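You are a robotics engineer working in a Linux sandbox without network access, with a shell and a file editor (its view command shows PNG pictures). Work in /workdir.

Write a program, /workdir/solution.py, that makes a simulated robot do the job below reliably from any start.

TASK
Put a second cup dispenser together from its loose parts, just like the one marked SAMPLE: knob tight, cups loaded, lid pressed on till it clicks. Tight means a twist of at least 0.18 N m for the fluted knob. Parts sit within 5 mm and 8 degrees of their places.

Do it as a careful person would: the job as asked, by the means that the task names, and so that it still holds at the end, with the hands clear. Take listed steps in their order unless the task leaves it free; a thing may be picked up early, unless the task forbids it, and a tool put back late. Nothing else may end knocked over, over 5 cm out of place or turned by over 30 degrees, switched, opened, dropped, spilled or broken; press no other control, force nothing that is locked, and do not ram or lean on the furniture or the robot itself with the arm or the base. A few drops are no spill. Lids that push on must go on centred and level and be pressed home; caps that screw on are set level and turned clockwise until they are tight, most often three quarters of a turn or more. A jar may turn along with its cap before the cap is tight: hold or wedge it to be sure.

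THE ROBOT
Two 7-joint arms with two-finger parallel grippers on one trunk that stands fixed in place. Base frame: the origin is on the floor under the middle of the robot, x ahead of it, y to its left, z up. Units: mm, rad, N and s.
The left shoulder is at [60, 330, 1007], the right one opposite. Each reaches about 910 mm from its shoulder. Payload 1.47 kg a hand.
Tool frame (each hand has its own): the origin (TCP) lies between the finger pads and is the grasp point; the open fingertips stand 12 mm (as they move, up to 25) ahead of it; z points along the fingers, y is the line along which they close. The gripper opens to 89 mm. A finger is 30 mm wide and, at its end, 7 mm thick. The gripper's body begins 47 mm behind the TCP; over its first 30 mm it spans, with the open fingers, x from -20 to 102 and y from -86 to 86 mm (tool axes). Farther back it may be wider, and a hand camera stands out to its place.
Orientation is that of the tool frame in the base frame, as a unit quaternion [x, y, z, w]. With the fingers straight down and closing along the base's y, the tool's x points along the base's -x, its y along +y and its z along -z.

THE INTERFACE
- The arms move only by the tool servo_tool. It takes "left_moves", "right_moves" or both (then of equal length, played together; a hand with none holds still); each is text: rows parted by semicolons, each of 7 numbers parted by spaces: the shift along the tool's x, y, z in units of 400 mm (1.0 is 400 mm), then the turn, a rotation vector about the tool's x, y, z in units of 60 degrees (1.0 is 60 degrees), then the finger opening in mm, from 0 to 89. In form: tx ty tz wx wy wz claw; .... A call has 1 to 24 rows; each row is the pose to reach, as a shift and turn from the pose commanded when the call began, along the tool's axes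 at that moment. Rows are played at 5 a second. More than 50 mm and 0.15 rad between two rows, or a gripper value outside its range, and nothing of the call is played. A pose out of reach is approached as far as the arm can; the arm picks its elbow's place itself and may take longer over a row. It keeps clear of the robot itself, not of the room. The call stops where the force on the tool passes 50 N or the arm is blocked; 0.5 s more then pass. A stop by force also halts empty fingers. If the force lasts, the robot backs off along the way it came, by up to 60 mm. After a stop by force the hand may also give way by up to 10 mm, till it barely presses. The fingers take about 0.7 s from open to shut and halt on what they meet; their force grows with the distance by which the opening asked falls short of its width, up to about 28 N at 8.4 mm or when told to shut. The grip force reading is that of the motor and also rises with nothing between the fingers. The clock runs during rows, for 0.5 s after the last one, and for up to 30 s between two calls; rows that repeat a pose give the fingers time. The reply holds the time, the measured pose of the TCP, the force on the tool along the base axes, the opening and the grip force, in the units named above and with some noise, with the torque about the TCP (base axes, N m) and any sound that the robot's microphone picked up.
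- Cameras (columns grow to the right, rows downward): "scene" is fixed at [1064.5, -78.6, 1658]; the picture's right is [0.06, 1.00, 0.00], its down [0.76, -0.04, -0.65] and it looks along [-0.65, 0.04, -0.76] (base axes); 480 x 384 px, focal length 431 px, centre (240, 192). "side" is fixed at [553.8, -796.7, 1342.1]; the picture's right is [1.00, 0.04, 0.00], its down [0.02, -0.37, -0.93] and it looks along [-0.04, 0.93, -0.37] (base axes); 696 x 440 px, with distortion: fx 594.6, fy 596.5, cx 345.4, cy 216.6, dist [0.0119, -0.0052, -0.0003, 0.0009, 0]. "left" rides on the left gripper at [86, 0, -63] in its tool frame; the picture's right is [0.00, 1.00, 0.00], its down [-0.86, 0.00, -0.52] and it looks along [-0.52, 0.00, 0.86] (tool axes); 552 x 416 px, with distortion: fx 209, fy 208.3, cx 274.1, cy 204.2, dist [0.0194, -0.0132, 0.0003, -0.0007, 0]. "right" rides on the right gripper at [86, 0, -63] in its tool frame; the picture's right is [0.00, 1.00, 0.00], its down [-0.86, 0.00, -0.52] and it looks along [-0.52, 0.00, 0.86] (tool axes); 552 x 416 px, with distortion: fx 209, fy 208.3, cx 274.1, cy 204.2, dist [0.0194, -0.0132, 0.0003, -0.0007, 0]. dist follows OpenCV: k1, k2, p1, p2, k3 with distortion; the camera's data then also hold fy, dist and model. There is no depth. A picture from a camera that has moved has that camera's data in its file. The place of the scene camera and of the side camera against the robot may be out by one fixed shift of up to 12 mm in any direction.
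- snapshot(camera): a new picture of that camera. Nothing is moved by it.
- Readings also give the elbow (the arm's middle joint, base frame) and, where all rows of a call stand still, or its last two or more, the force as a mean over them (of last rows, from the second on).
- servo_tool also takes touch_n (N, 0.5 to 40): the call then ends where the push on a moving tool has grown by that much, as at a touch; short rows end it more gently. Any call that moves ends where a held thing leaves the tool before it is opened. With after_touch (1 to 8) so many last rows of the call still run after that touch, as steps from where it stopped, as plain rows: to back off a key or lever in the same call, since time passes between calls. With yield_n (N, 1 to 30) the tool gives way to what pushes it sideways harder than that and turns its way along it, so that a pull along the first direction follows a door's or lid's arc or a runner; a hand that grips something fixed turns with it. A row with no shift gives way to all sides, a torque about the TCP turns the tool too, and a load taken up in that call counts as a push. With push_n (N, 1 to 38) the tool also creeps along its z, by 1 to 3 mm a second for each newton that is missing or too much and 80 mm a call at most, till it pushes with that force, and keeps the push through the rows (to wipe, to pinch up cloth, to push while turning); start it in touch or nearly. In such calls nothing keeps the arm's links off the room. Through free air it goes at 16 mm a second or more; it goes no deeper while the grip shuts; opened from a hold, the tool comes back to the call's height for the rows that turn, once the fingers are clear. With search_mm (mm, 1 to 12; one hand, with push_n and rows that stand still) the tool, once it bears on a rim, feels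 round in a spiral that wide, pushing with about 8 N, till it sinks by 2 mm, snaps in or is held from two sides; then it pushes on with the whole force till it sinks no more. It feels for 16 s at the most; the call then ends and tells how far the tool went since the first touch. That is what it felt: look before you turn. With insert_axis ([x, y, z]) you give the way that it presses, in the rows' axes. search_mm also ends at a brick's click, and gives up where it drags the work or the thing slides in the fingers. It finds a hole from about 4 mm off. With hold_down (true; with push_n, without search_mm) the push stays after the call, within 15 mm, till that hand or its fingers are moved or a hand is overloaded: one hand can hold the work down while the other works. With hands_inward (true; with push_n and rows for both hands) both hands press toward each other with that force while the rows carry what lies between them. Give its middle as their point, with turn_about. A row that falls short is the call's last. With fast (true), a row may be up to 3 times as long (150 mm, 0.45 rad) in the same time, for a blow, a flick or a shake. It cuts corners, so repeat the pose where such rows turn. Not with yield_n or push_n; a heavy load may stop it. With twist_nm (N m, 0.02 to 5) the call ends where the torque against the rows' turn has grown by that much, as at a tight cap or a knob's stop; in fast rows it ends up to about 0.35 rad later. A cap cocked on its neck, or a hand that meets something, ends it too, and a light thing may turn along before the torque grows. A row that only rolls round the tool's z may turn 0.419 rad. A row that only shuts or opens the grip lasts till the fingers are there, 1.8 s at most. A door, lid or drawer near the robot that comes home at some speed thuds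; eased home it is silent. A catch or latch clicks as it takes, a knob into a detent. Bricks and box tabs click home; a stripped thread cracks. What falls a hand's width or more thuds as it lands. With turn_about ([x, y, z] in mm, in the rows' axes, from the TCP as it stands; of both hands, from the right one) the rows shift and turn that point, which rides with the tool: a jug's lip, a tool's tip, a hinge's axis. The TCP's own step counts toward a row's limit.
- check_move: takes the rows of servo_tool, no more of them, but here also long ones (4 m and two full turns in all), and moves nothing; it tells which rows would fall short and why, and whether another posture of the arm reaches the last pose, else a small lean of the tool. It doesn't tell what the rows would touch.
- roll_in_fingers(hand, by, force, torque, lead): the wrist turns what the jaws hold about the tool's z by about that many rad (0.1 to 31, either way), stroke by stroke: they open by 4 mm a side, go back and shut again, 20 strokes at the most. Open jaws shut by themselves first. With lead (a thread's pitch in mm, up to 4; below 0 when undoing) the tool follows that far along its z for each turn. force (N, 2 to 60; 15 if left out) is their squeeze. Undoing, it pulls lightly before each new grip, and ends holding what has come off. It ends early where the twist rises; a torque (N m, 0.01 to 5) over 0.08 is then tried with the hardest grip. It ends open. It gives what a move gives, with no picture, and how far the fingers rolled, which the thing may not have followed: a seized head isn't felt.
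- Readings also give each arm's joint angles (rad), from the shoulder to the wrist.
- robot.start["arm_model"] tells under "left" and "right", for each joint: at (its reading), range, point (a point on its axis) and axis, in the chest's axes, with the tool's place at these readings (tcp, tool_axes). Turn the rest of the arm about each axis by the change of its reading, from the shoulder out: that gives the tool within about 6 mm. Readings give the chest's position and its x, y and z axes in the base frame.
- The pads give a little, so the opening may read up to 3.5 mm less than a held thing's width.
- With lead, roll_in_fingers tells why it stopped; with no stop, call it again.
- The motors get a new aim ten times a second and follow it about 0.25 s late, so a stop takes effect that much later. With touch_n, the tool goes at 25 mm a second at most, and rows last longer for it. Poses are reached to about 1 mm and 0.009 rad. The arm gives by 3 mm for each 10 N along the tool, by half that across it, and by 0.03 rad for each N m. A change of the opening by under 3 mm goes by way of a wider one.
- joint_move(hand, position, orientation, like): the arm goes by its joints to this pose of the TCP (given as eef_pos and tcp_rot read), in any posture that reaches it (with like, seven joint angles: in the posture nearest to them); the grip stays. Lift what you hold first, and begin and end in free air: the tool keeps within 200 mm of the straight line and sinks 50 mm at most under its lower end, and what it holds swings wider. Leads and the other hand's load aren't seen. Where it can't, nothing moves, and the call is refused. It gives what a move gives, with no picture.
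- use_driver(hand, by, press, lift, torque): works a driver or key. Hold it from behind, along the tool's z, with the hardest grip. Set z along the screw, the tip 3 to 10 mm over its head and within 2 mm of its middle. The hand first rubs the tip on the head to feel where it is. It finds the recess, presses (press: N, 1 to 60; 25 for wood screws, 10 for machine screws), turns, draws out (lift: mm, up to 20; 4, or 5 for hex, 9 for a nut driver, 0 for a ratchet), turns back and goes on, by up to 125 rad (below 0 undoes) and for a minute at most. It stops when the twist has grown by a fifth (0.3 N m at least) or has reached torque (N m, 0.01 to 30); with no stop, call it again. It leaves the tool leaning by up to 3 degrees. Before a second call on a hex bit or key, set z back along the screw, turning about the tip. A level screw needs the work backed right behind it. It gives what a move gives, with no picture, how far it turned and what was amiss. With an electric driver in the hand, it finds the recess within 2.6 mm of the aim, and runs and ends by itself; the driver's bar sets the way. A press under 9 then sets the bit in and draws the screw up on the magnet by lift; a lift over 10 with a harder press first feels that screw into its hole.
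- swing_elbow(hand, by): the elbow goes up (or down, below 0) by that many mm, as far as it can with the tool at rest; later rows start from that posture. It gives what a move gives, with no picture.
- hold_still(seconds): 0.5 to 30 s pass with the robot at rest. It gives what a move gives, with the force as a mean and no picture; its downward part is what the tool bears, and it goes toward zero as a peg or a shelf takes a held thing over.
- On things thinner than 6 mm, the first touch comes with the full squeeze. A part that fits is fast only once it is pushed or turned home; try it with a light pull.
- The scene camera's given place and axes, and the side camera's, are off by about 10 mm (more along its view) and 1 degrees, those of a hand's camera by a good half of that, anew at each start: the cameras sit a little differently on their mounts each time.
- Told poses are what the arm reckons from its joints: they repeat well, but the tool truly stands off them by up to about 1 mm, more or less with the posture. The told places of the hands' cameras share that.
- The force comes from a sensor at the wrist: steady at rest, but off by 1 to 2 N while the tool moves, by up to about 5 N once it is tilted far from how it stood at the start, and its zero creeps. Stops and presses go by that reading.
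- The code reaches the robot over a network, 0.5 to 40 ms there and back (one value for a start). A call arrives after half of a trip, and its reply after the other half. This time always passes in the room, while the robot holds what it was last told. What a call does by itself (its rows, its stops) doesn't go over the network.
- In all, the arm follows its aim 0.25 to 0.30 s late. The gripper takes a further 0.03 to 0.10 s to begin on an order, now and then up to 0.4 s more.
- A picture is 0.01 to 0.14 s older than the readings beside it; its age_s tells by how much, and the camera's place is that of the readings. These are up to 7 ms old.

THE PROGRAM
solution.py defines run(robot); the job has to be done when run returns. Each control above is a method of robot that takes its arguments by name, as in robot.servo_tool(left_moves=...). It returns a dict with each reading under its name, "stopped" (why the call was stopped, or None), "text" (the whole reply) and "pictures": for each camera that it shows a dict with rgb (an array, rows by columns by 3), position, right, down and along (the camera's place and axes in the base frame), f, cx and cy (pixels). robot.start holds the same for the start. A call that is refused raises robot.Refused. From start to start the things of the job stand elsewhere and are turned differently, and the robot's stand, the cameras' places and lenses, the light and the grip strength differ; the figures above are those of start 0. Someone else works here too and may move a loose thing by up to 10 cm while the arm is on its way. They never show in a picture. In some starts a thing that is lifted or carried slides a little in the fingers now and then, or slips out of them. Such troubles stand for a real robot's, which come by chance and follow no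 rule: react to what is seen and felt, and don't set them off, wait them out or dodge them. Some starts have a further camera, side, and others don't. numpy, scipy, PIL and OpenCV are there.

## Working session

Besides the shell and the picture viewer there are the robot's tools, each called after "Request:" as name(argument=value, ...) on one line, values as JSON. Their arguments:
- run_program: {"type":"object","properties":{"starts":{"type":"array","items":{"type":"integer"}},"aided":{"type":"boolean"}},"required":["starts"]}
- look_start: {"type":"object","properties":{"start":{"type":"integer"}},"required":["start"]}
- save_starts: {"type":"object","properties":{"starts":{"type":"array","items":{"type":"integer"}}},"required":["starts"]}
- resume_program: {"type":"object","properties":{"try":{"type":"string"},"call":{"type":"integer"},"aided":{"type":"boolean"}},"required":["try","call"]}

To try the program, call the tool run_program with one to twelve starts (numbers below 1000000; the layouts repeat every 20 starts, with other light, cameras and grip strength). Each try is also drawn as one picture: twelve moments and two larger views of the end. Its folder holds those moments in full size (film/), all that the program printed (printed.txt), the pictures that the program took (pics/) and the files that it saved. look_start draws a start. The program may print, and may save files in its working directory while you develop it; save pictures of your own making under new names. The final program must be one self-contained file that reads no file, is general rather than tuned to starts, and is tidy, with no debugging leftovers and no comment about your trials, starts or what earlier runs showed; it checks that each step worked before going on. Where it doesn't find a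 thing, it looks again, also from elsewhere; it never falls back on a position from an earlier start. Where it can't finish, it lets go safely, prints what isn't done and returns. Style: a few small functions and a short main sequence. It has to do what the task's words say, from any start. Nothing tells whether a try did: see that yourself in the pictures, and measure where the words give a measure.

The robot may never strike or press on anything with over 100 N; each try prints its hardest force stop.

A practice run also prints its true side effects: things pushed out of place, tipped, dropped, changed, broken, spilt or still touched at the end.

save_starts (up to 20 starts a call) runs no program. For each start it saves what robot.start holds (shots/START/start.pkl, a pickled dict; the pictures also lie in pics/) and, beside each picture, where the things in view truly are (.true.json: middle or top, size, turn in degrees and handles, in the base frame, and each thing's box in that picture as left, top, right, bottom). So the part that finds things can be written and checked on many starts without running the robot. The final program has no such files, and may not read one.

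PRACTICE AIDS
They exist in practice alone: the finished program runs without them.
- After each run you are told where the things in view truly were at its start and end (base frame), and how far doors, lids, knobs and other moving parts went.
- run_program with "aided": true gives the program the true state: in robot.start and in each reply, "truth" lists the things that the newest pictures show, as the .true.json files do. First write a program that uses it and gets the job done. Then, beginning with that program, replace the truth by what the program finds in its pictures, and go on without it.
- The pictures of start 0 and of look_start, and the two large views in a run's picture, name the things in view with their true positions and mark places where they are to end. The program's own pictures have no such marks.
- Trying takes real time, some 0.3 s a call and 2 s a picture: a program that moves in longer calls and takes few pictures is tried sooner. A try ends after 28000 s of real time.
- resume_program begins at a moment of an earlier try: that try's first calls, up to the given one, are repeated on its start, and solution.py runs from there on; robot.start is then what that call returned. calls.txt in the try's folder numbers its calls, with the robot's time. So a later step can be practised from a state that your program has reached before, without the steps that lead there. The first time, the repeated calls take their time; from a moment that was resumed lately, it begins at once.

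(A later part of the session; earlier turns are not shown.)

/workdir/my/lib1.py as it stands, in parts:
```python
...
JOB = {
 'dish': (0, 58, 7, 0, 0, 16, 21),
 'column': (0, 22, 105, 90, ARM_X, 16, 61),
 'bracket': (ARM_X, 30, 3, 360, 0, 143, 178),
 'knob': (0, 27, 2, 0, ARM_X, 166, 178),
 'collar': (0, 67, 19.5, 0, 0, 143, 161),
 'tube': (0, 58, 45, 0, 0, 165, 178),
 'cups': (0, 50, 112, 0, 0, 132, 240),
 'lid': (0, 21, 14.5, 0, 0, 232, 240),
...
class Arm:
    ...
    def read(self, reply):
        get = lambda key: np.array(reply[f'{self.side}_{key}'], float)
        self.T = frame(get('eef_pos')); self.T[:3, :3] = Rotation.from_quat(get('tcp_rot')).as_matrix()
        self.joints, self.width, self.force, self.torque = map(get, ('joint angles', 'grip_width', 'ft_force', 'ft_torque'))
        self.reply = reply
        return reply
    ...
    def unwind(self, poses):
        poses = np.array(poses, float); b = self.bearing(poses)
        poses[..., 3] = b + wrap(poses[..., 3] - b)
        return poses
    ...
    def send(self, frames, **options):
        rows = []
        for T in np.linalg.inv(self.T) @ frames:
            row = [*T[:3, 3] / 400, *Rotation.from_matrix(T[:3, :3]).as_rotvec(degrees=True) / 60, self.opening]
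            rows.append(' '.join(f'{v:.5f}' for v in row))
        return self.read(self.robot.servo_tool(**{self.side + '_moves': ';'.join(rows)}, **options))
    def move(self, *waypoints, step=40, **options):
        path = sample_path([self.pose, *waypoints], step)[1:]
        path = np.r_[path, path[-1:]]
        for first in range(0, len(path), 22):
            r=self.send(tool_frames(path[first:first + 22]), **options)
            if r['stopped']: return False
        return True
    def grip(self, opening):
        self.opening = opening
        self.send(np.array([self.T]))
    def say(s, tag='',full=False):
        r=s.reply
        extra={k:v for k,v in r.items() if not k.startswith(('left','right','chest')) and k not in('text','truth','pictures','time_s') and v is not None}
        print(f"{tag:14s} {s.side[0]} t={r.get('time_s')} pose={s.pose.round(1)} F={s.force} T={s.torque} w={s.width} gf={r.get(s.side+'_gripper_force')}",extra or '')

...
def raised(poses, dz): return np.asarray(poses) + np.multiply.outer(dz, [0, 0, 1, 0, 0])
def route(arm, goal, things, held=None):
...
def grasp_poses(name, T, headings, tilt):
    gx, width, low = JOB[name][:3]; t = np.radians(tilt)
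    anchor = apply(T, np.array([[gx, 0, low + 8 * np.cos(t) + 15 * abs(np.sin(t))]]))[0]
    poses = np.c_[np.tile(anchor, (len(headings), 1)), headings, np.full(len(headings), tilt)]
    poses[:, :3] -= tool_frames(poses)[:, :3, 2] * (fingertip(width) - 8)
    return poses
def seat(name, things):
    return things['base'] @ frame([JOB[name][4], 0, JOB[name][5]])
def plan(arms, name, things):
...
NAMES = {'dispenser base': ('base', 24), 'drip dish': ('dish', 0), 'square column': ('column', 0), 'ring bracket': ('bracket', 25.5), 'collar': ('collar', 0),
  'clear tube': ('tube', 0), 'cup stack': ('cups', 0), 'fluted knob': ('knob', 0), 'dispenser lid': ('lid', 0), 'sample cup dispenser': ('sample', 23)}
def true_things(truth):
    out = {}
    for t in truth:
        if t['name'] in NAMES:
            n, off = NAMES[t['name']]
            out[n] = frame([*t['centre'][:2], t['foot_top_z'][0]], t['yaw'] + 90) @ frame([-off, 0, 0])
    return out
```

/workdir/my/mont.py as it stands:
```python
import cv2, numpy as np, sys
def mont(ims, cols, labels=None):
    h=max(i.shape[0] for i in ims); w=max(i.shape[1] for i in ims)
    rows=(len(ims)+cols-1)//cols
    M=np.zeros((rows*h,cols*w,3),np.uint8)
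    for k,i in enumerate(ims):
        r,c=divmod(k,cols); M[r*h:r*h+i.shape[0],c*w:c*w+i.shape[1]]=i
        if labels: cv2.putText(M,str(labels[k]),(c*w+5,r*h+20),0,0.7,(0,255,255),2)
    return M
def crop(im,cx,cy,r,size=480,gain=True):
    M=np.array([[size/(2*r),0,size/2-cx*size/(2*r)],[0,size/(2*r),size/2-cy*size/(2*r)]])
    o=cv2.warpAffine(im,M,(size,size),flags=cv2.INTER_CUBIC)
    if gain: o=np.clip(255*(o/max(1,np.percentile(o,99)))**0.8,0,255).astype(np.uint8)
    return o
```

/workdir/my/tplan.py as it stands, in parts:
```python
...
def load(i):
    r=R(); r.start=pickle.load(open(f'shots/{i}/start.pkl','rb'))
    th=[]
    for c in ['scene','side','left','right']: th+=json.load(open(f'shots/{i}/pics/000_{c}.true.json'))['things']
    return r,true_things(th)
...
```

```bash
cd /workdir && sed -i "s/'cups': (0, 50, 112, 0, 0, 132, 240)/'cups': (0, 50, 112, 0, 0, 104, 240)/" my/lib1.py && cat > my/e3.py <<'E'
LOG=[]
def snap(arm,tag):
    pic=arm.robot.snapshot(camera=arm.side)['pictures'][arm.side]
    LOG.append(dict(tag=tag,cam=arm.side,pic=pic,T=arm.T,q=arm.joints,width=arm.width,truth=arm.robot.hold_still(seconds=0.5).get('truth')))
    pickle.dump(LOG,open('log.pkl','wb'))
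    return LOG[-1]['truth']
def show(truth,name):
    for t in truth:
        if NAMES.get(t['name'],[0])[0] in (name,'base'): print('     ',t['name'],t['centre'],t['yaw'],t['tilt'],t['foot_top_z'])
def park(arm,things):
    arm.move(*route(arm,arm.unwind([250,arm.sign*400,1270,0,0]),things))
def run(robot):
    arms=[Arm(robot,'left'),Arm(robot,'right')]
    things=true_things(robot.start['truth'])
    for a in arms: park(a,things); a.say('park')
    last=None
    for name in JOB:
        gx, width, low, period, sx, sz, entry = JOB[name]
        arm,A,B=plan(arms,name,things)
        if last and last is not arm: park(last,things)
        last=arm
        arm.opening=min(89,width+24)
        arm.move(*route(arm,raised(A,60),things)); arm.say('hover')
        T0=things[name]; things.update(true_things(snap(arm,name+' hover')))
        if np.linalg.norm(T0[:3,3]-things[name][:3,3])>3: print('MOVED',T0[:3,3],things[name][:3,3])
        A=arm.unwind(grasp_poses(name,things[name],A[3:4],A[4])[0])
        arm.move(A,step=20); arm.say('down'); arm.grip(0 if name!='cups' else 44); arm.say('grip')
        held=(name,np.linalg.inv(arm.T)@things.pop(name))
        arm.move(raised(A,50),step=20); arm.say('lift'); show(snap(arm,name+' lifted'),name)
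        B=arm.unwind(grasp_poses(name,seat(name,things),B[3:4],B[4])[0])
        top=raised(B,entry-sz+15)
        arm.move(*route(arm,top,things,held)); arm.move(top); arm.say('above'); show(snap(arm,name+' above'),name)
        arm.move(raised(B,entry-sz+4)); 
        end=raised(B,-8 if name!='cups' else 240-104-112+2)
        arm.move(end,step=4,touch_n=6); arm.say('touch'); print('      short',(arm.pose-B).round(1)); show(arm.reply['truth'],name)
        if name!='cups':
            arm.send(np.array([arm.T]*8),push_n=12 if name!='lid' else 25,insert_axis=list(-arm.T[2,:3])); arm.say('push'); print('      short',(arm.pose-B).round(1)); show(arm.reply['truth'],name)
        if name=='knob':
            for k in range(3):
                r=arm.read(robot.roll_in_fingers(hand=arm.side,by=6.0,force=20,torque=0.25,lead=1.0)); arm.say('roll'); show(r['truth'],name); print([l for l in r['text'].split('\n') if not l.startswith(('left','right','chest'))])
                if r['stopped']: break
        arm.grip(min(89,width+14)); arm.say('open')
        arm.move(raised(arm.pose,60),step=20); tr=snap(arm,name+' done'); show(tr,name); things[name]=seat(name,things); things['base']=true_things(tr).get('base',things['base'])
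    park(last,things)
E
cat my/lib1.py my/e3.py > solution.py
```

```text
(no output)
```

Request:
run_program(starts=[14], aided=true)

```text
start 14: the program ran to its end; ended at 302 s after 162 calls; force stops 0; side effects: disp cups on the floor; disp lid on the floor; picture: runs/005_start14/film.png
truly, at the start (base frame, mm): dispenser base middle [400.0, 40.0, 930.0], turned -90.0 degrees; drip dish middle [304.0, 204.0, 909.0], turned -63.0 degrees; square column middle [453.0, -87.0, 981.0], turned -109.0 degrees; ring bracket middle [314.0, -139.0, 912.0], turned 170.0 degrees; collar middle [404.0, 152.0, 917.0], turned -81.0 degrees; clear tube middle [430.0, -215.0, 937.0], turned 64.0 degrees; cup stack middle [528.0, -106.0, 968.0], turned 64.0 degrees; fluted knob middle [274.0, 89.0, 908.0], turned 44.0 degrees; dispenser lid middle [572.0, 23.0, 915.0], turned -107.0 degrees; scanner power key middle [535.0, -180.0, 924.0], slid to -0.0 (shut 0.0, open 2.0); sample cup dispenser middle [544.0, 184.0, 1031.0], turned -35.0 degrees; scan key middle [567.0, -180.0, 924.0], slid to -0.0 (shut 0.0, open 2.0); pocket scanner middle [566.0, -180.0, 912.0], turned -90.0 degrees; orange print paper cup middle [734.0, -181.0, 931.0], turned -160.0 degrees; coin print paper cup middle [737.0, -98.0, 939.0], turned -15.0 degrees; blank ticket holder middle [690.0, -12.0, 885.0], slid to 0.0 (shut 0.0, open 1533.0)
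truly, at the end (base frame, mm): dispenser base middle [400.0, 40.0, 930.0], turned -90.0 degrees; drip dish middle [377.0, 39.0, 925.0], turned -74.0 degrees; square column middle [448.0, 40.0, 997.0], turned -90.0 degrees; ring bracket middle [401.0, 40.0, 1054.0], turned -90.0 degrees; collar middle [377.0, 39.0, 1068.0], turned -71.0 degrees; clear tube middle [401.0, 32.0, 1104.0], turned 85.0 degrees; cup stack middle [308.0, 82.0, 25.0], turned 112.0 degrees; fluted knob middle [447.0, 40.0, 1079.0], turned 101.0 degrees; dispenser lid middle [514.0, -300.0, 18.0], turned -55.0 degrees
truly, parts that move: scanner power key slides from 0 (shut) to 2 (open) mm: -0 at the start, -0 to -0 on the way, -0 at the end; scan key slides from 0 (shut) to 2 (open) mm: -0 at the start, -0 to -0 on the way, -0 at the end; blank ticket holder slides from 0 (shut) to 1533 (open) mm: 0 at the start, 0 to 0 on the way, 0 at the end
1134.0, 1272.0]
open           r t=269.8 pose=[ 371.1   34.7 1273.4   45.3   30. ] F=[ 0.2 -0.3  0.1] T=[0.02 0.04 0.01] w=63.6 gf=0.1 {'heard': 'thud'}
      dispenser base [400.0, 40.0, 930.0] -90.0 0 [900.0, 961.0]
      cup stack [308.0, 82.0, 25.0] 112.0 90 [-10.0, 60.0]
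plan lid right [572.  17. 943.  88.  20.] [ 372.   36. 1175.   45.   20.] gaps [32.  8.]
  route gap 36.0 z 1333.0
hover          r t=277.7 pose=[ 571.4   17.3 1002.9   87.7   20.1] F=[ 0.1 -0.1  0.5] T=[-0.03  0.04  0.  ] w=44.5 gf=0.0 
down           r t=280.1 pose=[571.6  16.8 942.9  88.3  20. ] F=[ 0.1 -0.2  0.1] T=[0.02 0.01 0.  ] w=44.9 gf=0.1 
grip           r t=281.0 pose=[572.2  16.7 943.7  88.2  19.9] F=[0.6 0.  2.3] T=[-0.01  0.03 -0.01] w=21.6 gf=28.3 
lift           r t=282.3 pose=[571.2  17.2 992.2  88.1  20.1] F=[ 0.2 -0.4  0.1] T=[0.02 0.06 0.  ] w=21.6 gf=27.6 
      dispenser base [400.0, 40.0, 930.0] -90.0 0 [900.0, 961.0]
      dispenser lid [571.0, 24.0, 964.0] -107.0 1 [948.0, 979.0]
  route gap 25.0 z 1198.0
above          r t=288.0 pose=[ 371.4   35.8 1197.1   45.1   20. ] F=[ 0.3 -0.3 -0.2] T=[0.02 0.05 0.02] w=21.6 gf=28.0 
      dispenser base [400.0, 40.0, 930.0] -90.0 0 [900.0, 961.0]
      dispenser lid [376.0, 40.0, 1167.0] -147.0 0 [1152.0, 1182.0]
touch          r t=291.5 pose=[ 372.    35.7 1178.1   45.    20.1] F=[-0.2 -0.6  1.2] T=[0.03 0.   0.  ] w=21.6 gf=27.8 {'stopped': "stopped in row 5 (right hand): the force on the tool changed by as much as was asked; the commanded pose now lies on the row's line, as far along as the tool got", 'stopped in row 5 (right hand)': "the force on the tool changed by as much as was asked; the commanded pose now lies on the row's line, as far along as the tool got"}
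      short [ 0.1 -0.2  3.   0.   0.1]
      dispenser base [400.0, 40.0, 930.0] -90.0 0 [900.0, 961.0]
      dispenser lid [377.0, 41.0, 1149.0] -148.0 11 [1127.0, 1171.0]
push           r t=293.6 pose=[ 369.2   35.6 1167.3   44.9   20.6] F=[-8.4 -2.7 22.9] T=[-0.29 -0.21 -0.11] w=23.1 gf=27.6 
      short [-2.7 -0.3 -7.8 -0.1  0.6]
      dispenser base [400.0, 40.0, 931.0] -90.0 0 [900.0, 962.0]
      dispenser lid [377.0, 41.0, 1140.0] -149.0 24 [1110.0, 1171.0]
open           r t=295.6 pose=[ 368.9   35.8 1169.5   44.8   20.6] F=[ 0.3 -0.4  0. ] T=[0.05 0.05 0.01] w=34.5 gf=0.0 {'heard': 'thud'}
      dispenser base [400.0, 40.0, 930.0] -90.0 0 [900.0, 961.0]
      dispenser lid [514.0, -300.0, 18.0] -55.0 141 [-22.0, 58.0]
  route gap 26.0 z 1270.0
```

```bash
cd /workdir && grep -v "dispenser base" runs/005_start14/printed.txt | sed -e "s/, 'stopped in row.*//; s/the force on the tool changed by as much.*/TOUCH/" | cut -c1-260 | head -135
```

```text
  route gap 141.0 z 1270.0
park           l t=7.4 pose=[ 2.5040e+02  4.0000e+02  1.2704e+03 -1.0000e-01  1.0000e-01] F=[0.1 0.  0.1] T=[0.   0.01 0.  ] w=88.8 gf=0.0 
  route gap 105.0 z 1270.0
park           r t=15.3 pose=[ 2.5070e+02 -4.0020e+02  1.2707e+03  3.0000e-01 -1.0000e-01] F=[0.1 0.1 0.2] T=[ 0.    0.03 -0.01] w=88.8 gf=0.0 
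plan dish left [302. 205. 931. -33.  10.] [374.  42. 947. -45.  10.] gaps [29. 38.]
  route gap 59.0 z 1270.0
hover          l t=19.4 pose=[300.9 204.8 990.  -33.1   9.9] F=[ 0.1 -0.1  0.1] T=[0.01 0.03 0.01] w=82.0 gf=0.0 
down           l t=21.7 pose=[302.1 205.6 931.3 -33.1   9.9] F=[0.2 0.  0.1] T=[0.   0.03 0.  ] w=82.0 gf=0.1 
grip           l t=23.4 pose=[302.4 205.6 931.3 -33.1  10. ] F=[0.2 0.2 2.6] T=[-0.01  0.06  0.01] w=58.8 gf=27.8 
lift           l t=24.7 pose=[301.9 205.2 980.2 -33.1  10. ] F=[ 0.1 -0.1 -0.4] T=[0.01 0.01 0.  ] w=58.8 gf=27.5 
      drip dish [304.0, 204.0, 958.0] -62.0 0 [948.0, 967.0]
  route gap 14.0 z 1010.0
above          l t=29.1 pose=[374.7  42.6 966.6 -45.1  10. ] F=[ 0.2 -0.3 -0.6] T=[0.03 0.03 0.01] w=58.8 gf=28.0 
      drip dish [376.0, 41.0, 944.0] -74.0 0 [935.0, 953.0]
touch          l t=32.6 pose=[375.   40.8 947.3 -45.   10.3] F=[0.  0.1 0. ] T=[-0.01  0.02  0.  ] w=58.8 gf=27.7 {'stopped': "stopped in row 5 (left hand): TOUCH
      short [ 0.6 -0.8  0.8 -0.   0.3]
      drip dish [377.0, 39.0, 925.0] -74.0 0 [916.0, 934.0]
push           l t=34.7 pose=[375.4  40.4 946.9 -45.   10.2] F=[-3.2  2.7 11.7] T=[0.   0.08 0.01] w=58.8 gf=28.3 
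      short [ 1.  -1.2  0.4 -0.   0.2]
      drip dish [377.0, 39.0, 925.0] -74.0 0 [916.0, 934.0]
open           l t=36.0 pose=[375.3  40.5 946.9 -45.   10.2] F=[ 0.2 -0.1  0. ] T=[0.   0.03 0.  ] w=72.0 gf=0.1 
      drip dish [377.0, 39.0, 925.0] -74.0 0 [916.0, 934.0]
plan column left [ 450.  -86. 1032.  -19.   10.] [ 445.   40. 1048.    0.   10.] gaps [40. 61.]
  route gap 23.0 z 1122.0
hover          l t=41.2 pose=[ 450.5  -85.8 1092.8  -19.1   10.2] F=[ 0.4 -0.4 -0.2] T=[0.05 0.05 0.01] w=46.0 gf=0.1 
down           l t=43.8 pose=[ 449.6  -86.1 1032.3  -18.7   10.3] F=[ 0.3 -0.1  0.1] T=[0.01 0.06 0.  ] w=46.0 gf=0.0 
grip           l t=44.9 pose=[ 449.5  -86.1 1032.4  -18.7   10.3] F=[0.4 0.1 0.1] T=[-0.01  0.07  0.  ] w=22.0 gf=27.7 
lift           l t=46.2 pose=[ 450.8  -86.4 1082.3  -19.3    9.9] F=[ 0.3  0.  -1.9] T=[0.   0.04 0.01] w=22.0 gf=27.7 
      square column [453.0, -87.0, 1031.0] -109.0 1 [950.0, 1112.0]
  route gap 15.0 z 1138.0
above          l t=50.4 pose=[ 4.4600e+02  3.9500e+01  1.1084e+03 -3.0000e-01  9.9000e+00] F=[ 0.4  0.  -2. ] T=[0.   0.06 0.01] w=22.0 gf=27.9 
      square column [448.0, 40.0, 1057.0] -90.0 0 [976.0, 1138.0]
touch          l t=55.9 pose=[4.4560e+02 3.9900e+01 1.0482e+03 1.0000e-01 1.0200e+01] F=[ 0.6 -0.4 -2.2] T=[-0.04 -0.03 -0.01] w=22.0 gf=28.0 {'stopped': "stopped in row 15 (left hand): TOUCH
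      short [ 0.5 -0.1  0.   0.1  0.2]
      square column [448.0, 40.0, 997.0] -90.0 0 [916.0, 1078.0]
push           l t=58.0 pose=[4.4540e+02 3.9700e+01 1.0481e+03 2.0000e-01 1.0400e+01] F=[-1.1  1.2  9.6] T=[0.08 0.16 0.  ] w=22.0 gf=28.3 
      short [ 0.3 -0.3 -0.1  0.2  0.4]
      square column [448.0, 40.0, 997.0] -90.0 0 [916.0, 1078.0]
open           l t=59.7 pose=[4.4560e+02 3.9700e+01 1.0482e+03 1.0000e-01 1.0200e+01] F=[ 0.3 -0.3  0. ] T=[0.03 0.05 0.02] w=35.2 gf=0.1 
      square column [448.0, 40.0, 997.0] -90.0 0 [916.0, 1078.0]
plan bracket left [ 306. -182.  930. -100.   10.] [ 445.   40. 1073.    0.   10.] gaps [21. 65.]
  route gap 24.0 z 1130.0
hover          l t=67.4 pose=[ 305.8 -181.8  991.1 -100.2   10.2] F=[ 0.4 -0.1  0.2] T=[ 0.02  0.05 -0.01] w=54.3 gf=0.1 
down           l t=69.9 pose=[ 305.6 -182.5  930.1 -100.2   10.2] F=[0.1 0.  0. ] T=[-0.01  0.03  0.  ] w=54.3 gf=0.0 
grip           l t=71.1 pose=[ 305.7 -182.4  930.1 -100.2   10.2] F=[-0.1  0.1  0.2] T=[ 0.01 -0.02  0.01] w=30.4 gf=28.4 
lift           l t=72.4 pose=[ 306.5 -181.3  980.3  -99.7    9.9] F=[ 0.2 -0.3 -0.6] T=[0.01 0.02 0.  ] w=30.4 gf=27.8 
      ring bracket [314.0, -138.0, 962.0] 170.0 0 [950.0, 975.0]
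  route gap 16.0 z 1153.0
above          l t=79.5 pose=[4.4520e+02 4.0100e+01 1.1232e+03 3.0000e-01 1.0100e+01] F=[ 0.1 -0.1 -0.4] T=[0.02 0.   0.01] w=30.4 gf=27.8 
      ring bracket [401.0, 39.0, 1105.0] -90.0 0 [1093.0, 1118.0]
touch          l t=84.5 pose=[4.454e+02 3.980e+01 1.073e+03 1.000e-01 1.030e+01] F=[0.  0.2 0.2] T=[ 0.   -0.01  0.01] w=30.4 gf=27.4 {'stopped': "stopped in row 13 (left hand): TOUCH
      short [ 0.3 -0.2  0.1  0.1  0.3]
      ring bracket [402.0, 40.0, 1055.0] -90.0 0 [1043.0, 1067.0]
push           l t=86.7 pose=[4.4560e+02 3.9400e+01 1.0729e+03 1.0000e-01 1.0600e+01] F=[-2.4  2.3 11.6] T=[0.11 0.16 0.  ] w=30.4 gf=27.8 
      short [ 0.5 -0.6 -0.   0.1  0.6]
      ring bracket [402.0, 39.0, 1055.0] -90.0 0 [1042.0, 1067.0]
open           l t=88.0 pose=[4.4550e+02 3.9500e+01 1.0729e+03 1.0000e-01 1.0600e+01] F=[ 0.2 -0.2 -0.1] T=[0.02 0.02 0.01] w=43.9 gf=0.0 
      ring bracket [402.0, 40.0, 1054.0] -90.0 1 [1041.0, 1067.0]
plan knob right [274.  89. 927.  29.   0.] [ 448.   40. 1093.   30.    0.] gaps [19. 12.]
  route gap 32.0 z 1270.0
  route gap 22.0 z 1271.0
hover          r t=99.7 pose=[2.738e+02 8.880e+01 9.868e+02 2.900e+01 1.000e-01] F=[ 0.1  0.1 -0.1] T=[-0.01  0.03  0.01] w=50.8 gf=0.0 
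down           r t=102.0 pose=[ 2.739e+02  8.890e+01  9.265e+02  2.900e+01 -1.000e-01] F=[0.3 0.  0.1] T=[-0.01  0.04  0.  ] w=50.8 gf=0.0 
grip           r t=103.2 pose=[ 2.739e+02  8.880e+01  9.265e+02  2.900e+01 -1.000e-01] F=[0.1 0.  0. ] T=[-0.01  0.03  0.01] w=27.2 gf=28.0 
lift           r t=104.5 pose=[2.740e+02 8.920e+01 9.769e+02 2.890e+01 1.000e-01] F=[ 0.1  0.1 -0.3] T=[-0.01  0.03 -0.01] w=27.2 gf=28.1 
      fluted knob [274.0, 89.0, 959.0] 44.0 0 [951.0, 968.0]
  route gap 16.0 z 1150.0
above          r t=109.7 pose=[ 4.4760e+02  4.0200e+01  1.1204e+03  3.0100e+01 -2.0000e-01] F=[0.1 0.  0. ] T=[-0.01  0.03  0.  ] w=27.2 gf=27.9 
      fluted knob [447.0, 40.0, 1103.0] 46.0 1 [1094.0, 1111.0]
touch          r t=113.1 pose=[4.4840e+02 4.0000e+01 1.0989e+03 3.0000e+01 3.0000e-01] F=[-0.2 -0.2  0.2] T=[ 0.01  0.   -0.01] w=27.2 gf=28.1 {'stopped': "stopped in row 5 (right hand): TOUCH
      short [0.4 0.  6.1 0.  0.3]
      fluted knob [448.0, 40.0, 1081.0] 46.0 0 [1073.0, 1090.0]
push           r t=115.2 pose=[4.4810e+02 4.0100e+01 1.0988e+03 2.9900e+01 8.0000e-01] F=[-0.1 -1.1 11.6] T=[-0.03  0.03 -0.02] w=27.2 gf=28.2 
      short [ 0.1  0.1  6.  -0.1  0.8]
      fluted knob [448.0, 40.0, 1081.0] 47.0 0 [1073.0, 1090.0]
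roll           r t=142.5 pose=[4.4700e+02 3.9400e+01 1.0969e+03 4.6300e+01 1.0000e-01] F=[ 0.1 -0.1  0.1] T=[ 0.01  0.03 -0.01] w=40.0 gf=0.0 {'fingers rolled': 6.004, 'strokes': 4}
      fluted knob [448.0, 40.0, 1080.0] 68.0 0 [1072.0, 1089.0]
['time_s: 142.5', 'fingers rolled: 6.004', 'strokes: 4']
roll           r t=171.5 pose=[4.4790e+02 3.9600e+01 1.0962e+03 6.2300e+01 2.0000e-01] F=[ 0.2 -0.2  0.3] T=[ 0.02  0.04 -0.01] w=39.3 gf=0.0 {'fingers rolled': 6.004, 'strokes': 4}
      fluted knob [448.0, 40.0, 1080.0] 85.0 0 [1071.0, 1088.0]
['time_s: 171.5', 'fingers rolled: 6.004', 'strokes: 4']
roll           r t=190.5 pose=[ 4.4850e+02  3.9000e+01  1.0951e+03 -1.0180e+02 -1.0000e-01] F=[ 0.  -0.2  0.3] T=[ 0.02  0.01 -0.01] w=39.3 gf=0.1 {'fingers rolled': 6.004, 'strokes': 3}
      fluted knob [448.0, 40.0, 1079.0] 101.0 0 [1070.0, 1087.0]
['time_s: 190.5', 'fingers rolled: 6.004', 'strokes: 3']
open           r t=191.8 pose=[ 4.4850e+02  3.9000e+01  1.0951e+03 -1.0180e+02 -1.0000e-01] F=[ 0.  -0.3  0.3] T=[ 0.04  0.01 -0.01] w=41.2 gf=0.1 
      fluted knob [448.0, 40.0, 1079.0] 101.0 0 [1070.0, 1087.0]
plan collar left [401. 154. 943. -36.  20.] [ 373.   42. 1086.  -30.   20.] gaps [22. 34.]
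  route gap 49.0 z 1270.0
  route gap 24.0 z 1269.0
hover          l t=203.6 pose=[ 401.   153.8 1002.4  -36.1   19.9] F=[ 0.4 -0.1  0. ] T=[0.01 0.06 0.  ] w=88.8 gf=0.1 
down           l t=205.9 pose=[400.5 154.8 942.5 -36.   20. ] F=[ 0.2 -0.1 -0.1] T=[0.02 0.03 0.  ] w=88.8 gf=0.2 
grip           l t=207.6 pose=[400.5 154.8 942.7 -36.   20. ] F=[ 0.4 -0.3 -0.1] T=[0.05 0.06 0.01] w=66.8 gf=28.2 
lift           l t=208.9 pose=[401.5 154.5 992.4 -36.   19.9] F=[ 0.1 -0.1 -0.4] T=[0.01 0.01 0.01] w=66.8 gf=27.8 
      collar [405.0, 152.0, 967.0] -81.0 1 [949.0, 985.0]
  route gap 17.0 z 1149.0
above          l t=213.3 pose=[ 372.8   42.  1119.1  -29.9   20. ] F=[ 0.1 -0.1 -0.5] T=[0.01 0.   0.01] w=66.8 gf=26.9 
      collar [370.0, 43.0, 1091.0] -75.0 6 [1069.0, 1113.0]
touch          l t=216.5 pose=[ 372.3   42.5 1103.8  -29.9   19.9] F=[ 0.2 -0.1  2. ] T=[0.11 0.03 0.02] w=66.8 gf=27.9 {'stopped': "stopped in row 4 (left hand): TOUCH
      short [-0.4  0.6 18.1  0.1 -0.1]
      collar [369.0, 44.0, 1076.0] -75.0 5 [1054.0, 1097.0]
push           l t=218.6 pose=[ 373.5   41.4 1098.3  -30.    20.2] F=[0.5 0.2 9.6] T=[0.35 0.05 0.01] w=66.8 gf=27.8 
      short [ 0.8 -0.5 12.6  0.   0.2]
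      collar [370.0, 44.0, 1071.0] -75.0 1 [1053.0, 1089.0]
open           l t=220.4 pose=[ 374.    41.  1099.3  -30.    20.3] F=[ 0.3 -0.3 -0.3] T=[0.04 0.02 0.02] w=81.2 gf=0.0 
      collar [378.0, 39.0, 1070.0] -76.0 16 [1040.0, 1100.0]
plan tube right [ 424. -217.  971.   19.   30.] [ 371.   35. 1136.   45.   30.] gaps [67. 36.]
  route gap 56.0 z 1270.0
  route gap 41.0 z 1269.0
hover          r t=230.6 pose=[ 423.3 -216.6 1031.3   18.8   29.8] F=[ 0.1 -0.5  0.2] T=[0.06 0.04 0.02] w=82.0 gf=0.1 
down           r t=233.1 pose=[ 424.4 -218.1  970.3   19.4   30.1] F=[ 0.1 -0.6  0.3] T=[0.06 0.04 0.04] w=82.0 gf=0.1 
grip           r t=234.8 pose=[ 424.3 -218.   970.5   19.4   30.1] F=[ 0.1 -0.5  0.3] T=[0.04 0.04 0.02] w=58.0 gf=27.9 
lift           r t=236.1 pose=[ 424.2 -216.1 1021.3   18.8   30. ] F=[ 0.2 -0.5 -0.2] T=[0.06 0.05 0.04] w=58.0 gf=27.9 
      clear tube [430.0, -215.0, 988.0] 64.0 0 [950.0, 1026.0]
  route gap 18.0 z 1194.0
above          r t=241.5 pose=[ 371.3   34.9 1163.9   45.1   30. ] F=[-1.9  0.9  2.5] T=[0.18 0.2  0.05] w=58.0 gf=28.3 
      clear tube [375.0, 39.0, 1131.0] 90.0 0 [1093.0, 1169.0]
touch          r t=244.7 pose=[ 370.2   36.7 1157.7   44.8   30.7] F=[-0.3  0.5  4.1] T=[0.17 0.15 0.04] w=58.0 gf=28.0 {'stopped': "stopped in row 3 (right hand): TOUCH
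      short [-1.1  1.4 21.8 -0.2  0.7]
      clear tube [373.0, 41.0, 1125.0] 90.0 2 [1086.0, 1164.0]
push           r t=246.8 pose=[ 369.3   36.6 1154.7   44.9   30.9] F=[-2.3  1.  10.9] T=[0.22 0.4  0.06] w=58.0 gf=27.7 
      short [-2.   1.3 18.8 -0.1  0.9]
      clear tube [372.0, 41.0, 1122.0] 90.0 3 [1083.0, 1161.0]
open           r t=248.6 pose=[ 369.9   35.5 1154.9   44.8   31. ] F=[ 0.2 -0.4  0.2] T=[0.03 0.05 0.02] w=72.4 gf=0.1 
      clear tube [397.0, 34.0, 1106.0] 75.0 70 [1058.0, 1153.0]
plan cups right [ 522. -110. 1039.   34.   30.] [ 371.   35. 1143.   45.   30.] gaps [83. 44.]
  route gap 45.0 z 1207.0
hover          r t=254.3 pose=[ 522.5 -110.  1098.8   34.1   30.1] F=[ 0.  -0.4  0. ] T=[0.04 0.02 0.01] w=74.0 gf=0.0 
down           r t=256.6 pose=[ 522.  -109.7 1039.1   34.1   30.1] F=[ 0.1 -0.4  0.2] T=[0.03 0.03 0.02] w=74.0 gf=0.2 
grip           r t=258.3 pose=[ 522.  -109.6 1039.3   34.1   30.1] F=[ 0.4 -0.5  0.2] T=[0.04 0.06 0.03] w=49.1 gf=16.9 
lift           r t=259.6 pose=[ 521.8 -110.2 1089.4   33.7   29.8] F=[ 0.2 -0.5 -0.3] T=[0.05 0.03 0.03] w=49.1 gf=17.2 
      cup stack [527.0, -107.0, 1018.0] 63.0 1 [950.0, 1087.0]
  route gap 22.0 z 1324.0
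above          r t=265.3 pose=[ 371.    34.8 1293.4   44.8   30.1] F=[ 0.1 -0.2 -0.2] T=[0.   0.03 0.01] w=49.1 gf=17.0 
      cup stack [376.0, 39.0, 1223.0] 74.0 1 [1154.0, 1291.0]
touch          r t=268.8 pose=[ 371.1   34.7 1273.4   45.3   30. ] F=[ 0.1 -0.3  0.6] T=[0.02 0.02 0.02] w=49.1 gf=17.0 {'stopped': "stopped in row 6 (right hand): TOUCH
```

View /workdir/runs/005_start14/film.png

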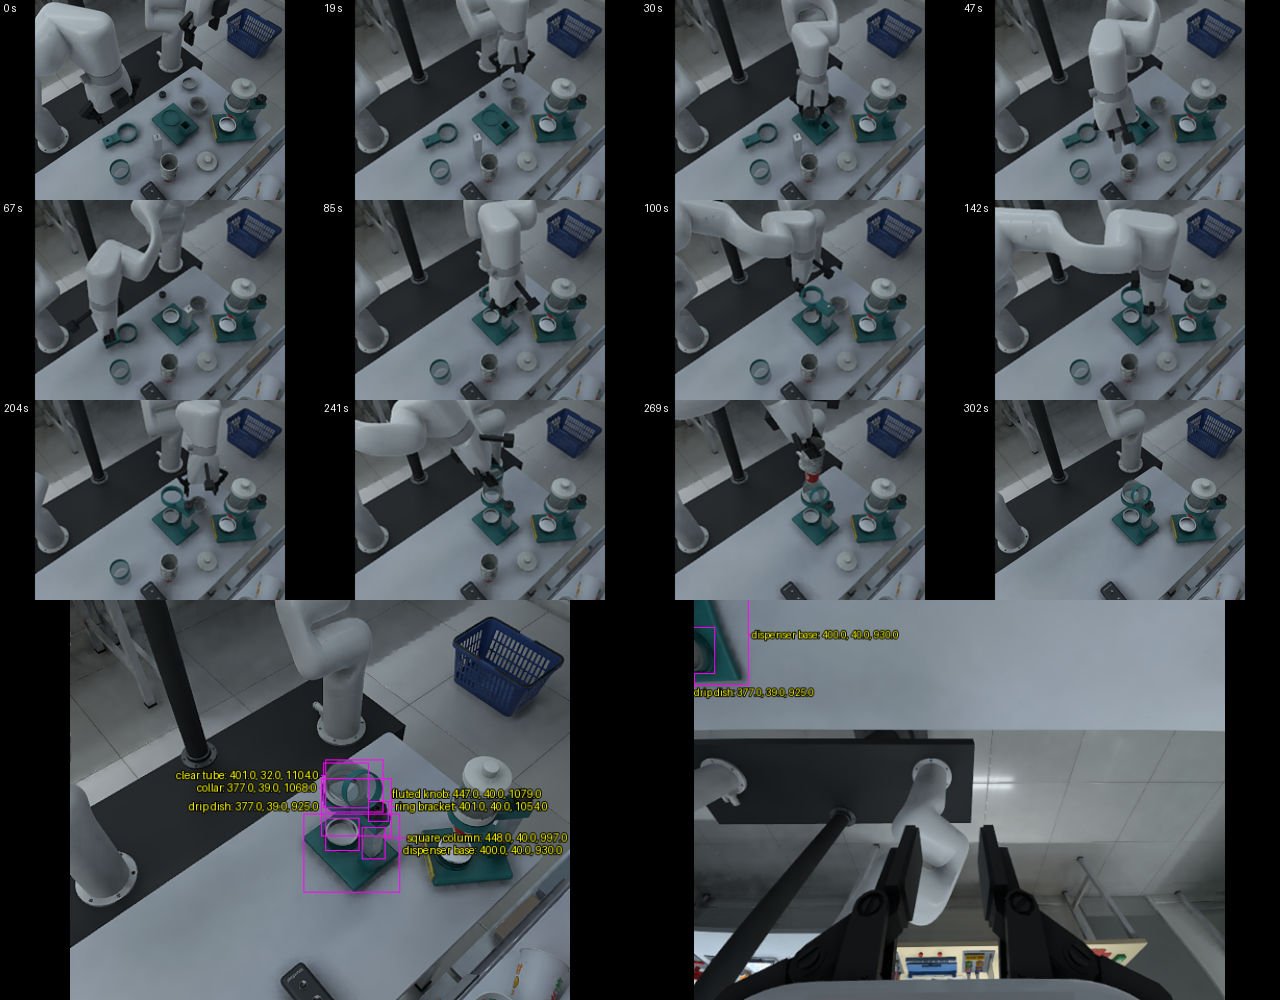

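```bash
cd /workdir && grep -n -B1 -A4 roll runs/005_start14/calls.txt | tail -12; cat > my/e4.py <<'E'
import time
np.set_printoptions(suppress=True)
LOG=[]
def snap(arm,tag):
    pic=arm.robot.snapshot(camera=arm.side)['pictures'][arm.side]
    LOG.append(dict(tag=tag,cam=arm.side,pic=pic,T=arm.T,q=arm.joints,width=arm.width,truth=arm.robot.hold_still(seconds=0.5).get('truth')))
    pickle.dump(LOG,open('log.pkl','wb'))
    return LOG[-1]['truth']
def show(truth,name):
    print('      ',' | '.join(f"{t['name']} {t['centre']} {t['yaw']} {t['tilt']} {t['foot_top_z']}" for t in truth if NAMES.get(t['name'],[0])[0] in (name,'base')))
def park(arm,things):
    arm.move(*route(arm,arm.unwind([250,arm.sign*400,1270,0,0]),things))
def run(robot):
    t0=time.time()
    arms=[Arm(robot,'left'),Arm(robot,'right')]
    robot.snapshot(camera='scene')
    things=true_things(robot.hold_still(seconds=0.5)['truth']); print(list(things))
    arm=last=arms[1]; arm.opening=40
    for k in range(3):
        r=arm.read(robot.roll_in_fingers(hand=arm.side,by=25.0,force=25,torque=0.25,lead=1.0)); arm.say('roll'); show(r['truth'],'knob'); print(time.time()-t0)
        if r['fingers rolled']<24: break
    arm.move(raised(arm.pose,60),step=20)
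    for name in list(JOB)[4:]:
        gx, width, low, period, sx, sz, entry = JOB[name]
        arm,A,B=plan(arms,name,things)
        if last and last is not arm: park(last,things)
        last=arm
        arm.opening=min(89,width+24)
        arm.move(*route(arm,raised(A,60),things))
        T0=things[name]; things.update(true_things(snap(arm,name+' hover')))
        if np.linalg.norm(T0[:3,3]-things[name][:3,3])>3: print('MOVED',T0[:3,3],things[name][:3,3])
        for attempt in range(2):
            A=arm.unwind(grasp_poses(name,things[name],A[3:4],A[4])[0])
            arm.move(A,step=20); arm.grip(0); arm.say('grip')
            held=(name,np.linalg.inv(arm.T)@things.pop(name))
            arm.move(raised(A,50),step=20); show(snap(arm,name+' lifted'),name)
            B=arm.unwind(grasp_poses(name,seat(name,things),B[3:4],B[4])[0])
            top=raised(B,entry-sz+15)
            arm.move(*route(arm,top,things,held)); arm.move(top); arm.say('above'); tr=snap(arm,name+' above'); show(tr,name)
            if [t['tilt'] for t in tr if NAMES.get(t['name'],[0])[0]==name][0]<3 or attempt: break
            arm.move(*route(arm,raised(A,40),things,held)); arm.move(A,step=4,touch_n=4); arm.grip(min(89,width+24)); things[name]=true_things(arm.reply['truth'])[name]; show(arm.reply['truth'],name)
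        arm.move(raised(B,entry-sz+4)); 
        end=raised(B,-8 if name!='cups' else 240-104-112+2)
        arm.move(end,step=4,touch_n=6); arm.say('touch'); print('      short',(arm.pose-B).round(1)); show(arm.reply['truth'],name)
        if name!='cups':
            for n in ([12] if name!='lid' else [8,12,16,20,25,30]):
                arm.send(np.array([arm.T]*8),push_n=n,insert_axis=list(-arm.T[2,:3])); arm.say('push'); print('      short',(arm.pose-B).round(1)); show(arm.reply['truth'],name)
        arm.grip(min(89,width+14)); arm.say('open')
        arm.move(raised(arm.pose,60),step=20); tr=snap(arm,name+' done'); show(tr,name); things[name]=seat(name,things); things['base']=true_things(tr).get('base',things['base'])
        print(time.time()-t0)
    park(last,things)
E
sed -i "s/extra={k:v for k,v in r.items() if not k.startswith(('left','right','chest'))/extra={k:str(v)[:100] for k,v in r.items() if not k.startswith(('left','right','chest','stopped '))/" my/lib1.py; cat my/lib1.py my/e4.py > solution.py
```

```text
77-77 115.2 s servo_tool
78:78 142.5 s roll_in_fingers
79:79 171.5 s roll_in_fingers
80:80 190.5 s roll_in_fingers
81-81 191.8 s servo_tool
82-82 193.1 s servo_tool
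83-83 193.1 s snapshot
84-84 194.1 s hold_still
```

Request:
resume_program(try="005_start14", call=80, aided=true)

```text
start 14: the program ran to its end; ended at 394 s after 101 calls; force stops 0; side effects: none; picture: runs/006_start14/film.png
truly, at the start (base frame, mm): dispenser base middle [400.0, 40.0, 930.0], turned -90.0 degrees; drip dish middle [304.0, 204.0, 909.0], turned -63.0 degrees; square column middle [453.0, -87.0, 981.0], turned -109.0 degrees; ring bracket middle [314.0, -139.0, 912.0], turned 170.0 degrees; collar middle [404.0, 152.0, 917.0], turned -81.0 degrees; clear tube middle [430.0, -215.0, 937.0], turned 64.0 degrees; cup stack middle [528.0, -106.0, 968.0], turned 64.0 degrees; fluted knob middle [274.0, 89.0, 908.0], turned 44.0 degrees; dispenser lid middle [572.0, 23.0, 915.0], turned -107.0 degrees; scanner power key middle [535.0, -180.0, 924.0], slid to -0.0 (shut 0.0, open 2.0); sample cup dispenser middle [544.0, 184.0, 1031.0], turned -35.0 degrees; scan key middle [567.0, -180.0, 924.0], slid to -0.0 (shut 0.0, open 2.0); pocket scanner middle [566.0, -180.0, 912.0], turned -90.0 degrees; orange print paper cup middle [734.0, -181.0, 931.0], turned -160.0 degrees; coin print paper cup middle [737.0, -98.0, 939.0], turned -15.0 degrees; blank ticket holder middle [690.0, -12.0, 885.0], slid to 0.0 (shut 0.0, open 1533.0)
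truly, at the end (base frame, mm): dispenser base middle [400.0, 40.0, 930.0], turned -90.0 degrees; drip dish middle [377.0, 39.0, 925.0], turned -74.0 degrees; square column middle [448.0, 40.0, 997.0], turned -90.0 degrees; ring bracket middle [401.0, 40.0, 1054.0], turned -90.0 degrees; collar middle [375.0, 40.0, 1058.0], turned -75.0 degrees; clear tube middle [373.0, 40.0, 1100.0], turned 91.0 degrees; cup stack middle [375.0, 40.0, 1064.0], turned 79.0 degrees; fluted knob middle [447.0, 40.0, 1076.0], turned -90.0 degrees; dispenser lid middle [372.0, 40.0, 1145.0], turned -139.0 degrees
truly, parts that move: scanner power key slides from 0 (shut) to 2 (open) mm: -0 at the start, -0 to -0 on the way, -0 at the end; scan key slides from 0 (shut) to 2 (open) mm: -0 at the start, -0 to -0 on the way, -0 at the end; blank ticket holder slides from 0 (shut) to 1533 (open) mm: 0 at the start, 0 to 0 on the way, 0 at the end
 1169.0] -139.0 0 [1154.0, 1184.0]
touch          r t=373.4 pose=[ 371.6   36.2 1181.6   44.6   20.3] F=[ 0.2 -0.5  1.1] T=[0.1  0.04 0.01] w=21.6 gf=28.0 {'stopped': 'stopped in row 4 (right hand): the force on the tool changed by as much as was asked; the commanded '}
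      short [-0.3  0.3  6.5 -0.4  0.3]
       dispenser base [400.0, 40.0, 930.0] -90.0 0 [900.0, 961.0] | dispenser lid [376.0, 41.0, 1152.0] -140.0 1 [1136.0, 1168.0]
push           r t=375.5 pose=[ 371.7   36.3 1180.3   44.6   20.6] F=[-0.2 -0.5  7.5] T=[0.2  0.18 0.02] w=21.6 gf=27.7 
      short [-0.2  0.4  5.2 -0.4  0.6]
       dispenser base [400.0, 40.0, 930.0] -90.0 0 [900.0, 961.0] | dispenser lid [376.0, 41.0, 1151.0] -140.0 1 [1135.0, 1167.0]
push           r t=377.6 pose=[ 371.3   35.6 1179.    44.6   20.9] F=[ 0.9  0.  11.8] T=[0.28 0.22 0.01] w=21.6 gf=27.4 
      short [-0.6 -0.3  3.9 -0.4  0.9]
       dispenser base [400.0, 40.0, 930.0] -90.0 0 [900.0, 961.0] | dispenser lid [376.0, 41.0, 1150.0] -140.0 3 [1132.0, 1167.0]
push           r t=380.0 pose=[ 370.3   35.8 1174.    44.9   20.6] F=[-2.3 -0.7 10.7] T=[ 0.09 -0.05  0.02] w=21.6 gf=27.4 {'heard': 'snap'}
      short [-1.6 -0.1 -1.1 -0.1  0.6]
       dispenser base [400.0, 40.0, 930.0] -90.0 0 [900.0, 961.0] | dispenser lid [375.0, 41.0, 1145.0] -140.0 0 [1130.0, 1161.0]
push           r t=382.1 pose=[ 369.1   36.4 1173.3   45.1   21.1] F=[-5.1 -1.8 19.7] T=[ 0.06 -0.08  0.03] w=21.6 gf=27.5 
      short [-2.8  0.5 -1.8  0.1  1.1]
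       dispenser base [400.0, 40.0, 930.0] -90.0 0 [900.0, 961.0] | dispenser lid [374.0, 41.0, 1145.0] -140.0 1 [1129.0, 1161.0]
push           r t=384.2 pose=[ 368.7   36.7 1173.    45.1   21.2] F=[-6.6 -2.6 24.3] T=[0.04 0.02 0.04] w=21.6 gf=28.1 
      short [-3.2  0.8 -2.1  0.1  1.2]
       dispenser base [400.0, 40.0, 930.0] -90.0 0 [900.0, 961.0] | dispenser lid [373.0, 42.0, 1144.0] -141.0 2 [1128.0, 1161.0]
push           r t=386.3 pose=[ 368.2   36.6 1172.8   45.2   21.5] F=[-7.8 -3.4 30.8] T=[-0.06 -0.01  0.03] w=21.6 gf=28.2 
      short [-3.7  0.7 -2.3  0.2  1.5]
       dispenser base [400.0, 40.0, 930.0] -90.0 0 [900.0, 961.0] | dispenser lid [373.0, 42.0, 1144.0] -141.0 2 [1128.0, 1161.0]
open           r t=388.2 pose=[ 368.4   36.9 1173.1   45.1   21.2] F=[ 0.3 -0.5 -0.1] T=[0.08 0.03 0.02] w=35.2 gf=0.1 
       dispenser base [400.0, 40.0, 930.0] -90.0 0 [900.0, 961.0] | dispenser lid [372.0, 40.0, 1145.0] -139.0 2 [1128.0, 1161.0]
378.6424057483673
  route gap 24.0 z 1270.0
```

```bash
cd /workdir && sed -e "s/the force on the tool changed by as much.*/TOUCH/; s/dispenser base \[400.0, 40.0, 930.0\] -90.0 0 \[900.0, 961.0\] | //" runs/006_start14/printed.txt | cut -c1-300 | head -66; python3 - <<'E'
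import sys; sys.path.insert(0,'my')
from mont import *
import pickle
L=pickle.load(open('runs/005_start14/log.pkl','rb')); L2=pickle.load(open('runs/006_start14/log.pkl','rb'))
S=[l for l in L[:16] if 'above' in l['tag'] or 'done' in l['tag']]+[l for l in L2 if 'above' in l['tag'] or 'done' in l['tag']]
cv2.imwrite('my/a.png',mont([l['pic']['rgb'][:,:,::-1] for l in S][:16],4,[l['tag'] for l in S]))
E
```

```text
['base', 'dish', 'column', 'bracket', 'collar', 'tube', 'cups', 'knob', 'lid', 'sample']
roll           r t=253.6 pose=[ 448.2   39.4 1093.  -112.8    0.1] F=[ 0.3 -0.3  0. ] T=[ 0.03  0.04 -0.01] w=39.3 gf=0.0 {'fingers rolled': '15.882', 'strokes': '6'}
       fluted knob [448.0, 40.0, 1076.0] -90.0 0 [1068.0, 1085.0]
94.83951759338379
plan collar left [401. 154. 943. -36.  20.] [ 373.   42. 1086.  -30.   20.] gaps [22. 34.]
  route gap 43.0 z 1270.0
  route gap 24.0 z 1269.0
grip           l t=269.2 pose=[400.8 153.8 942.4 -35.8  20. ] F=[ 0.2 -0.2 -0.1] T=[0.03 0.04 0.01] w=66.8 gf=28.0 
       collar [403.0, 152.0, 968.0] -81.0 0 [950.0, 986.0]
  route gap 18.0 z 1149.0
above          l t=274.9 pose=[ 372.4   42.5 1118.6  -29.9   20.2] F=[ 0.1 -0.5 -0.4] T=[0.07 0.01 0.03] w=66.8 gf=27.1 
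       collar [370.0, 44.0, 1091.0] -75.0 6 [1069.0, 1113.0]
  route gap 18.0 z 1149.0
       collar [399.0, 155.0, 917.0] -81.0 0 [900.0, 935.0]
grip           l t=284.7 pose=[396.7 157.4 942.3 -35.9  19.9] F=[ 0.  -0.4 -0.3] T=[0.04 0.   0.02] w=67.2 gf=27.7 
       collar [398.0, 156.0, 969.0] -81.0 1 [951.0, 987.0]
  route gap 18.0 z 1149.0
above          l t=290.4 pose=[ 372.6   42.5 1119.6  -29.8   19.9] F=[ 0.1 -0.3 -0.5] T=[ 0.02 -0.01  0.02] w=67.2 gf=27.7 
       collar [375.0, 41.0, 1095.0] -75.0 0 [1077.0, 1112.0]
touch          l t=294.7 pose=[ 373.1   41.2 1084.   -30.4   20.6] F=[-0.1 -0.1  0.8] T=[ 0.07 -0.01  0.04] w=67.2 gf=27.9 {'stopped': 'stopped in row 9 (left hand): TOUCH
      short [ 0.4 -0.7 -1.7 -0.4  0.6]
       collar [376.0, 40.0, 1059.0] -76.0 1 [1041.0, 1077.0]
push           l t=296.8 pose=[ 372.8   40.3 1083.1  -30.1   21.4] F=[-3.9  2.7 11.8] T=[ 0.33 -0.22  0.16] w=67.2 gf=27.5 
      short [ 0.1 -1.6 -2.6 -0.1  1.4]
       collar [376.0, 39.0, 1058.0] -75.0 2 [1040.0, 1077.0]
open           l t=298.3 pose=[ 372.7   40.4 1083.2  -30.1   21.3] F=[ 0.2 -0.2 -0.1] T=[0.03 0.02 0.02] w=81.2 gf=0.1 
       collar [376.0, 39.0, 1059.0] -75.0 1 [1041.0, 1078.0]
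182.6508252620697
plan tube right [ 424. -217.  971.   19.   30.] [ 371.   35. 1136.   45.   30.] gaps [67. 36.]
  route gap 40.0 z 1270.0
  route gap 41.0 z 1270.0
grip           r t=312.4 pose=[ 423.9 -217.   970.5   19.1   30.2] F=[ 0.3 -0.5  0.2] T=[0.05 0.06 0.04] w=58.0 gf=27.8 
       clear tube [430.0, -215.0, 989.0] 64.0 0 [951.0, 1027.0]
  route gap 17.0 z 1194.0
above          r t=319.1 pose=[ 371.4   35.2 1163.5   45.1   29.8] F=[ 0.1 -0.6 -0.4] T=[0.06 0.01 0.03] w=58.0 gf=27.6 
       clear tube [376.0, 40.0, 1131.0] 90.0 0 [1093.0, 1169.0]
touch          r t=323.3 pose=[ 370.9   36.  1133.8   45.1   30.6] F=[-0.1 -0.7  0.6] T=[0.02 0.01 0.01] w=58.0 gf=27.4 {'stopped': 'stopped in row 8 (right hand): TOUCH
      short [-0.4  0.7 -2.1  0.1  0.6]
       clear tube [375.0, 41.0, 1101.0] 90.0 0 [1064.0, 1139.0]
push           r t=325.4 pose=[ 370.4   35.9 1133.1   45.1   31.3] F=[-2.4 -1.6 11.2] T=[-0.1  -0.13  0.01] w=58.0 gf=28.3 
      short [-0.9  0.6 -2.8  0.1  1.3]
       clear tube [375.0, 41.0, 1101.0] 90.0 1 [1062.0, 1139.0]
open           r t=326.8 pose=[ 370.4   35.5 1133.2   45.1   31.3] F=[ 0.2 -0.6 -0.2] T=[0.08 0.02 0.04] w=72.4 gf=0.0 
       clear tube [375.0, 40.0, 1101.0] 90.0 2 [1062.0, 1139.0]
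238.64879059791565
plan cups right [ 522. -110. 1039.   34.   30.] [ 371.   35. 1143.   45.   30.] gaps [83. 43.]
  route gap 25.0 z 1184.0
grip           r t=336.5 pose=[ 521.2 -109.9 1038.9   34.    30.2] F=[ 0.3 -0.6  0.1] T=[0.09 0.05 0.04] w=49.1 gf=27.8 
       cup stack [529.0, -106.0, 1019.0] 64.0 1 [950.0, 1087.0]
  route gap 18.0 z 1324.0
above          r t=343.3 pose=[ 371.3   34.4 1294.3   44.8   30.2] F=[ 0.4 -0.3 -0.2] T=[0.03 0.06 0.03] w=49.1 gf=27.8 
       cup stack [377.0, 39.0, 1224.0] 75.0 1 [1155.0, 1292.0]
touch          r t=352.2 pose=[ 370.8   34.9 1169.1   45.1   30.1] F=[ 0.  -0.4 -0.2] T=[0.03 0.05 0.02] w=49.1 gf=27.5 
      short [-0.   0.1 26.   0.1  0.1]
       cup stack [376.0, 40.0, 1099.0] 75.0 0 [1030.0, 1167.0]
open           r t=353.2 pose=[ 370.8   34.9 1169.2   45.1   30.1] F=[ 0.2 -0.3 -0.1] T=[0.04 0.03 0.02] w=64.4 gf=0.1 
       cup stack [375.0, 40.0, 1064.0] 78.0 2 [995.0, 1133.0]
294.6468346118927
plan lid right [570.  17. 943.  73.  20.] [ 372.   36. 1175.   45.   20.] gaps [30.  8.]
  route gap 31.0 z 1228.0
grip           r t=363.2 pose=[570.8  16.9 943.6  72.9  20.1] F=[0.9 0.2 2.5] T=[-0.03 -0.02  0.01] w=21.6 gf=27.8 
       dispenser lid [571.0, 24.0, 964.0] -107.0 0 [949.0, 979.0]
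  route gap 17.0 z 1228.0
above          r t=370.1 pose=[ 371.9   37.5 1198.6   45.2   20.1] F=[ 0.1 -0.6 -0.2] T=[0.08 0.03 0.02] w=21.6 gf=28.6 
       dispenser lid [376.0, 42.0, 1169.0] -139.0 0 [1154.0, 1184.0]
touch          r t=373.4 pose=[ 371.6   36.2 1181.6   44.6   20.3] F=[ 0.2 -0.5  1.1] T=[0.1  0.04 0.01] w=21.6 gf=28.0 {'stopped': 'stopped in row 4 (right hand): TOUCH
```

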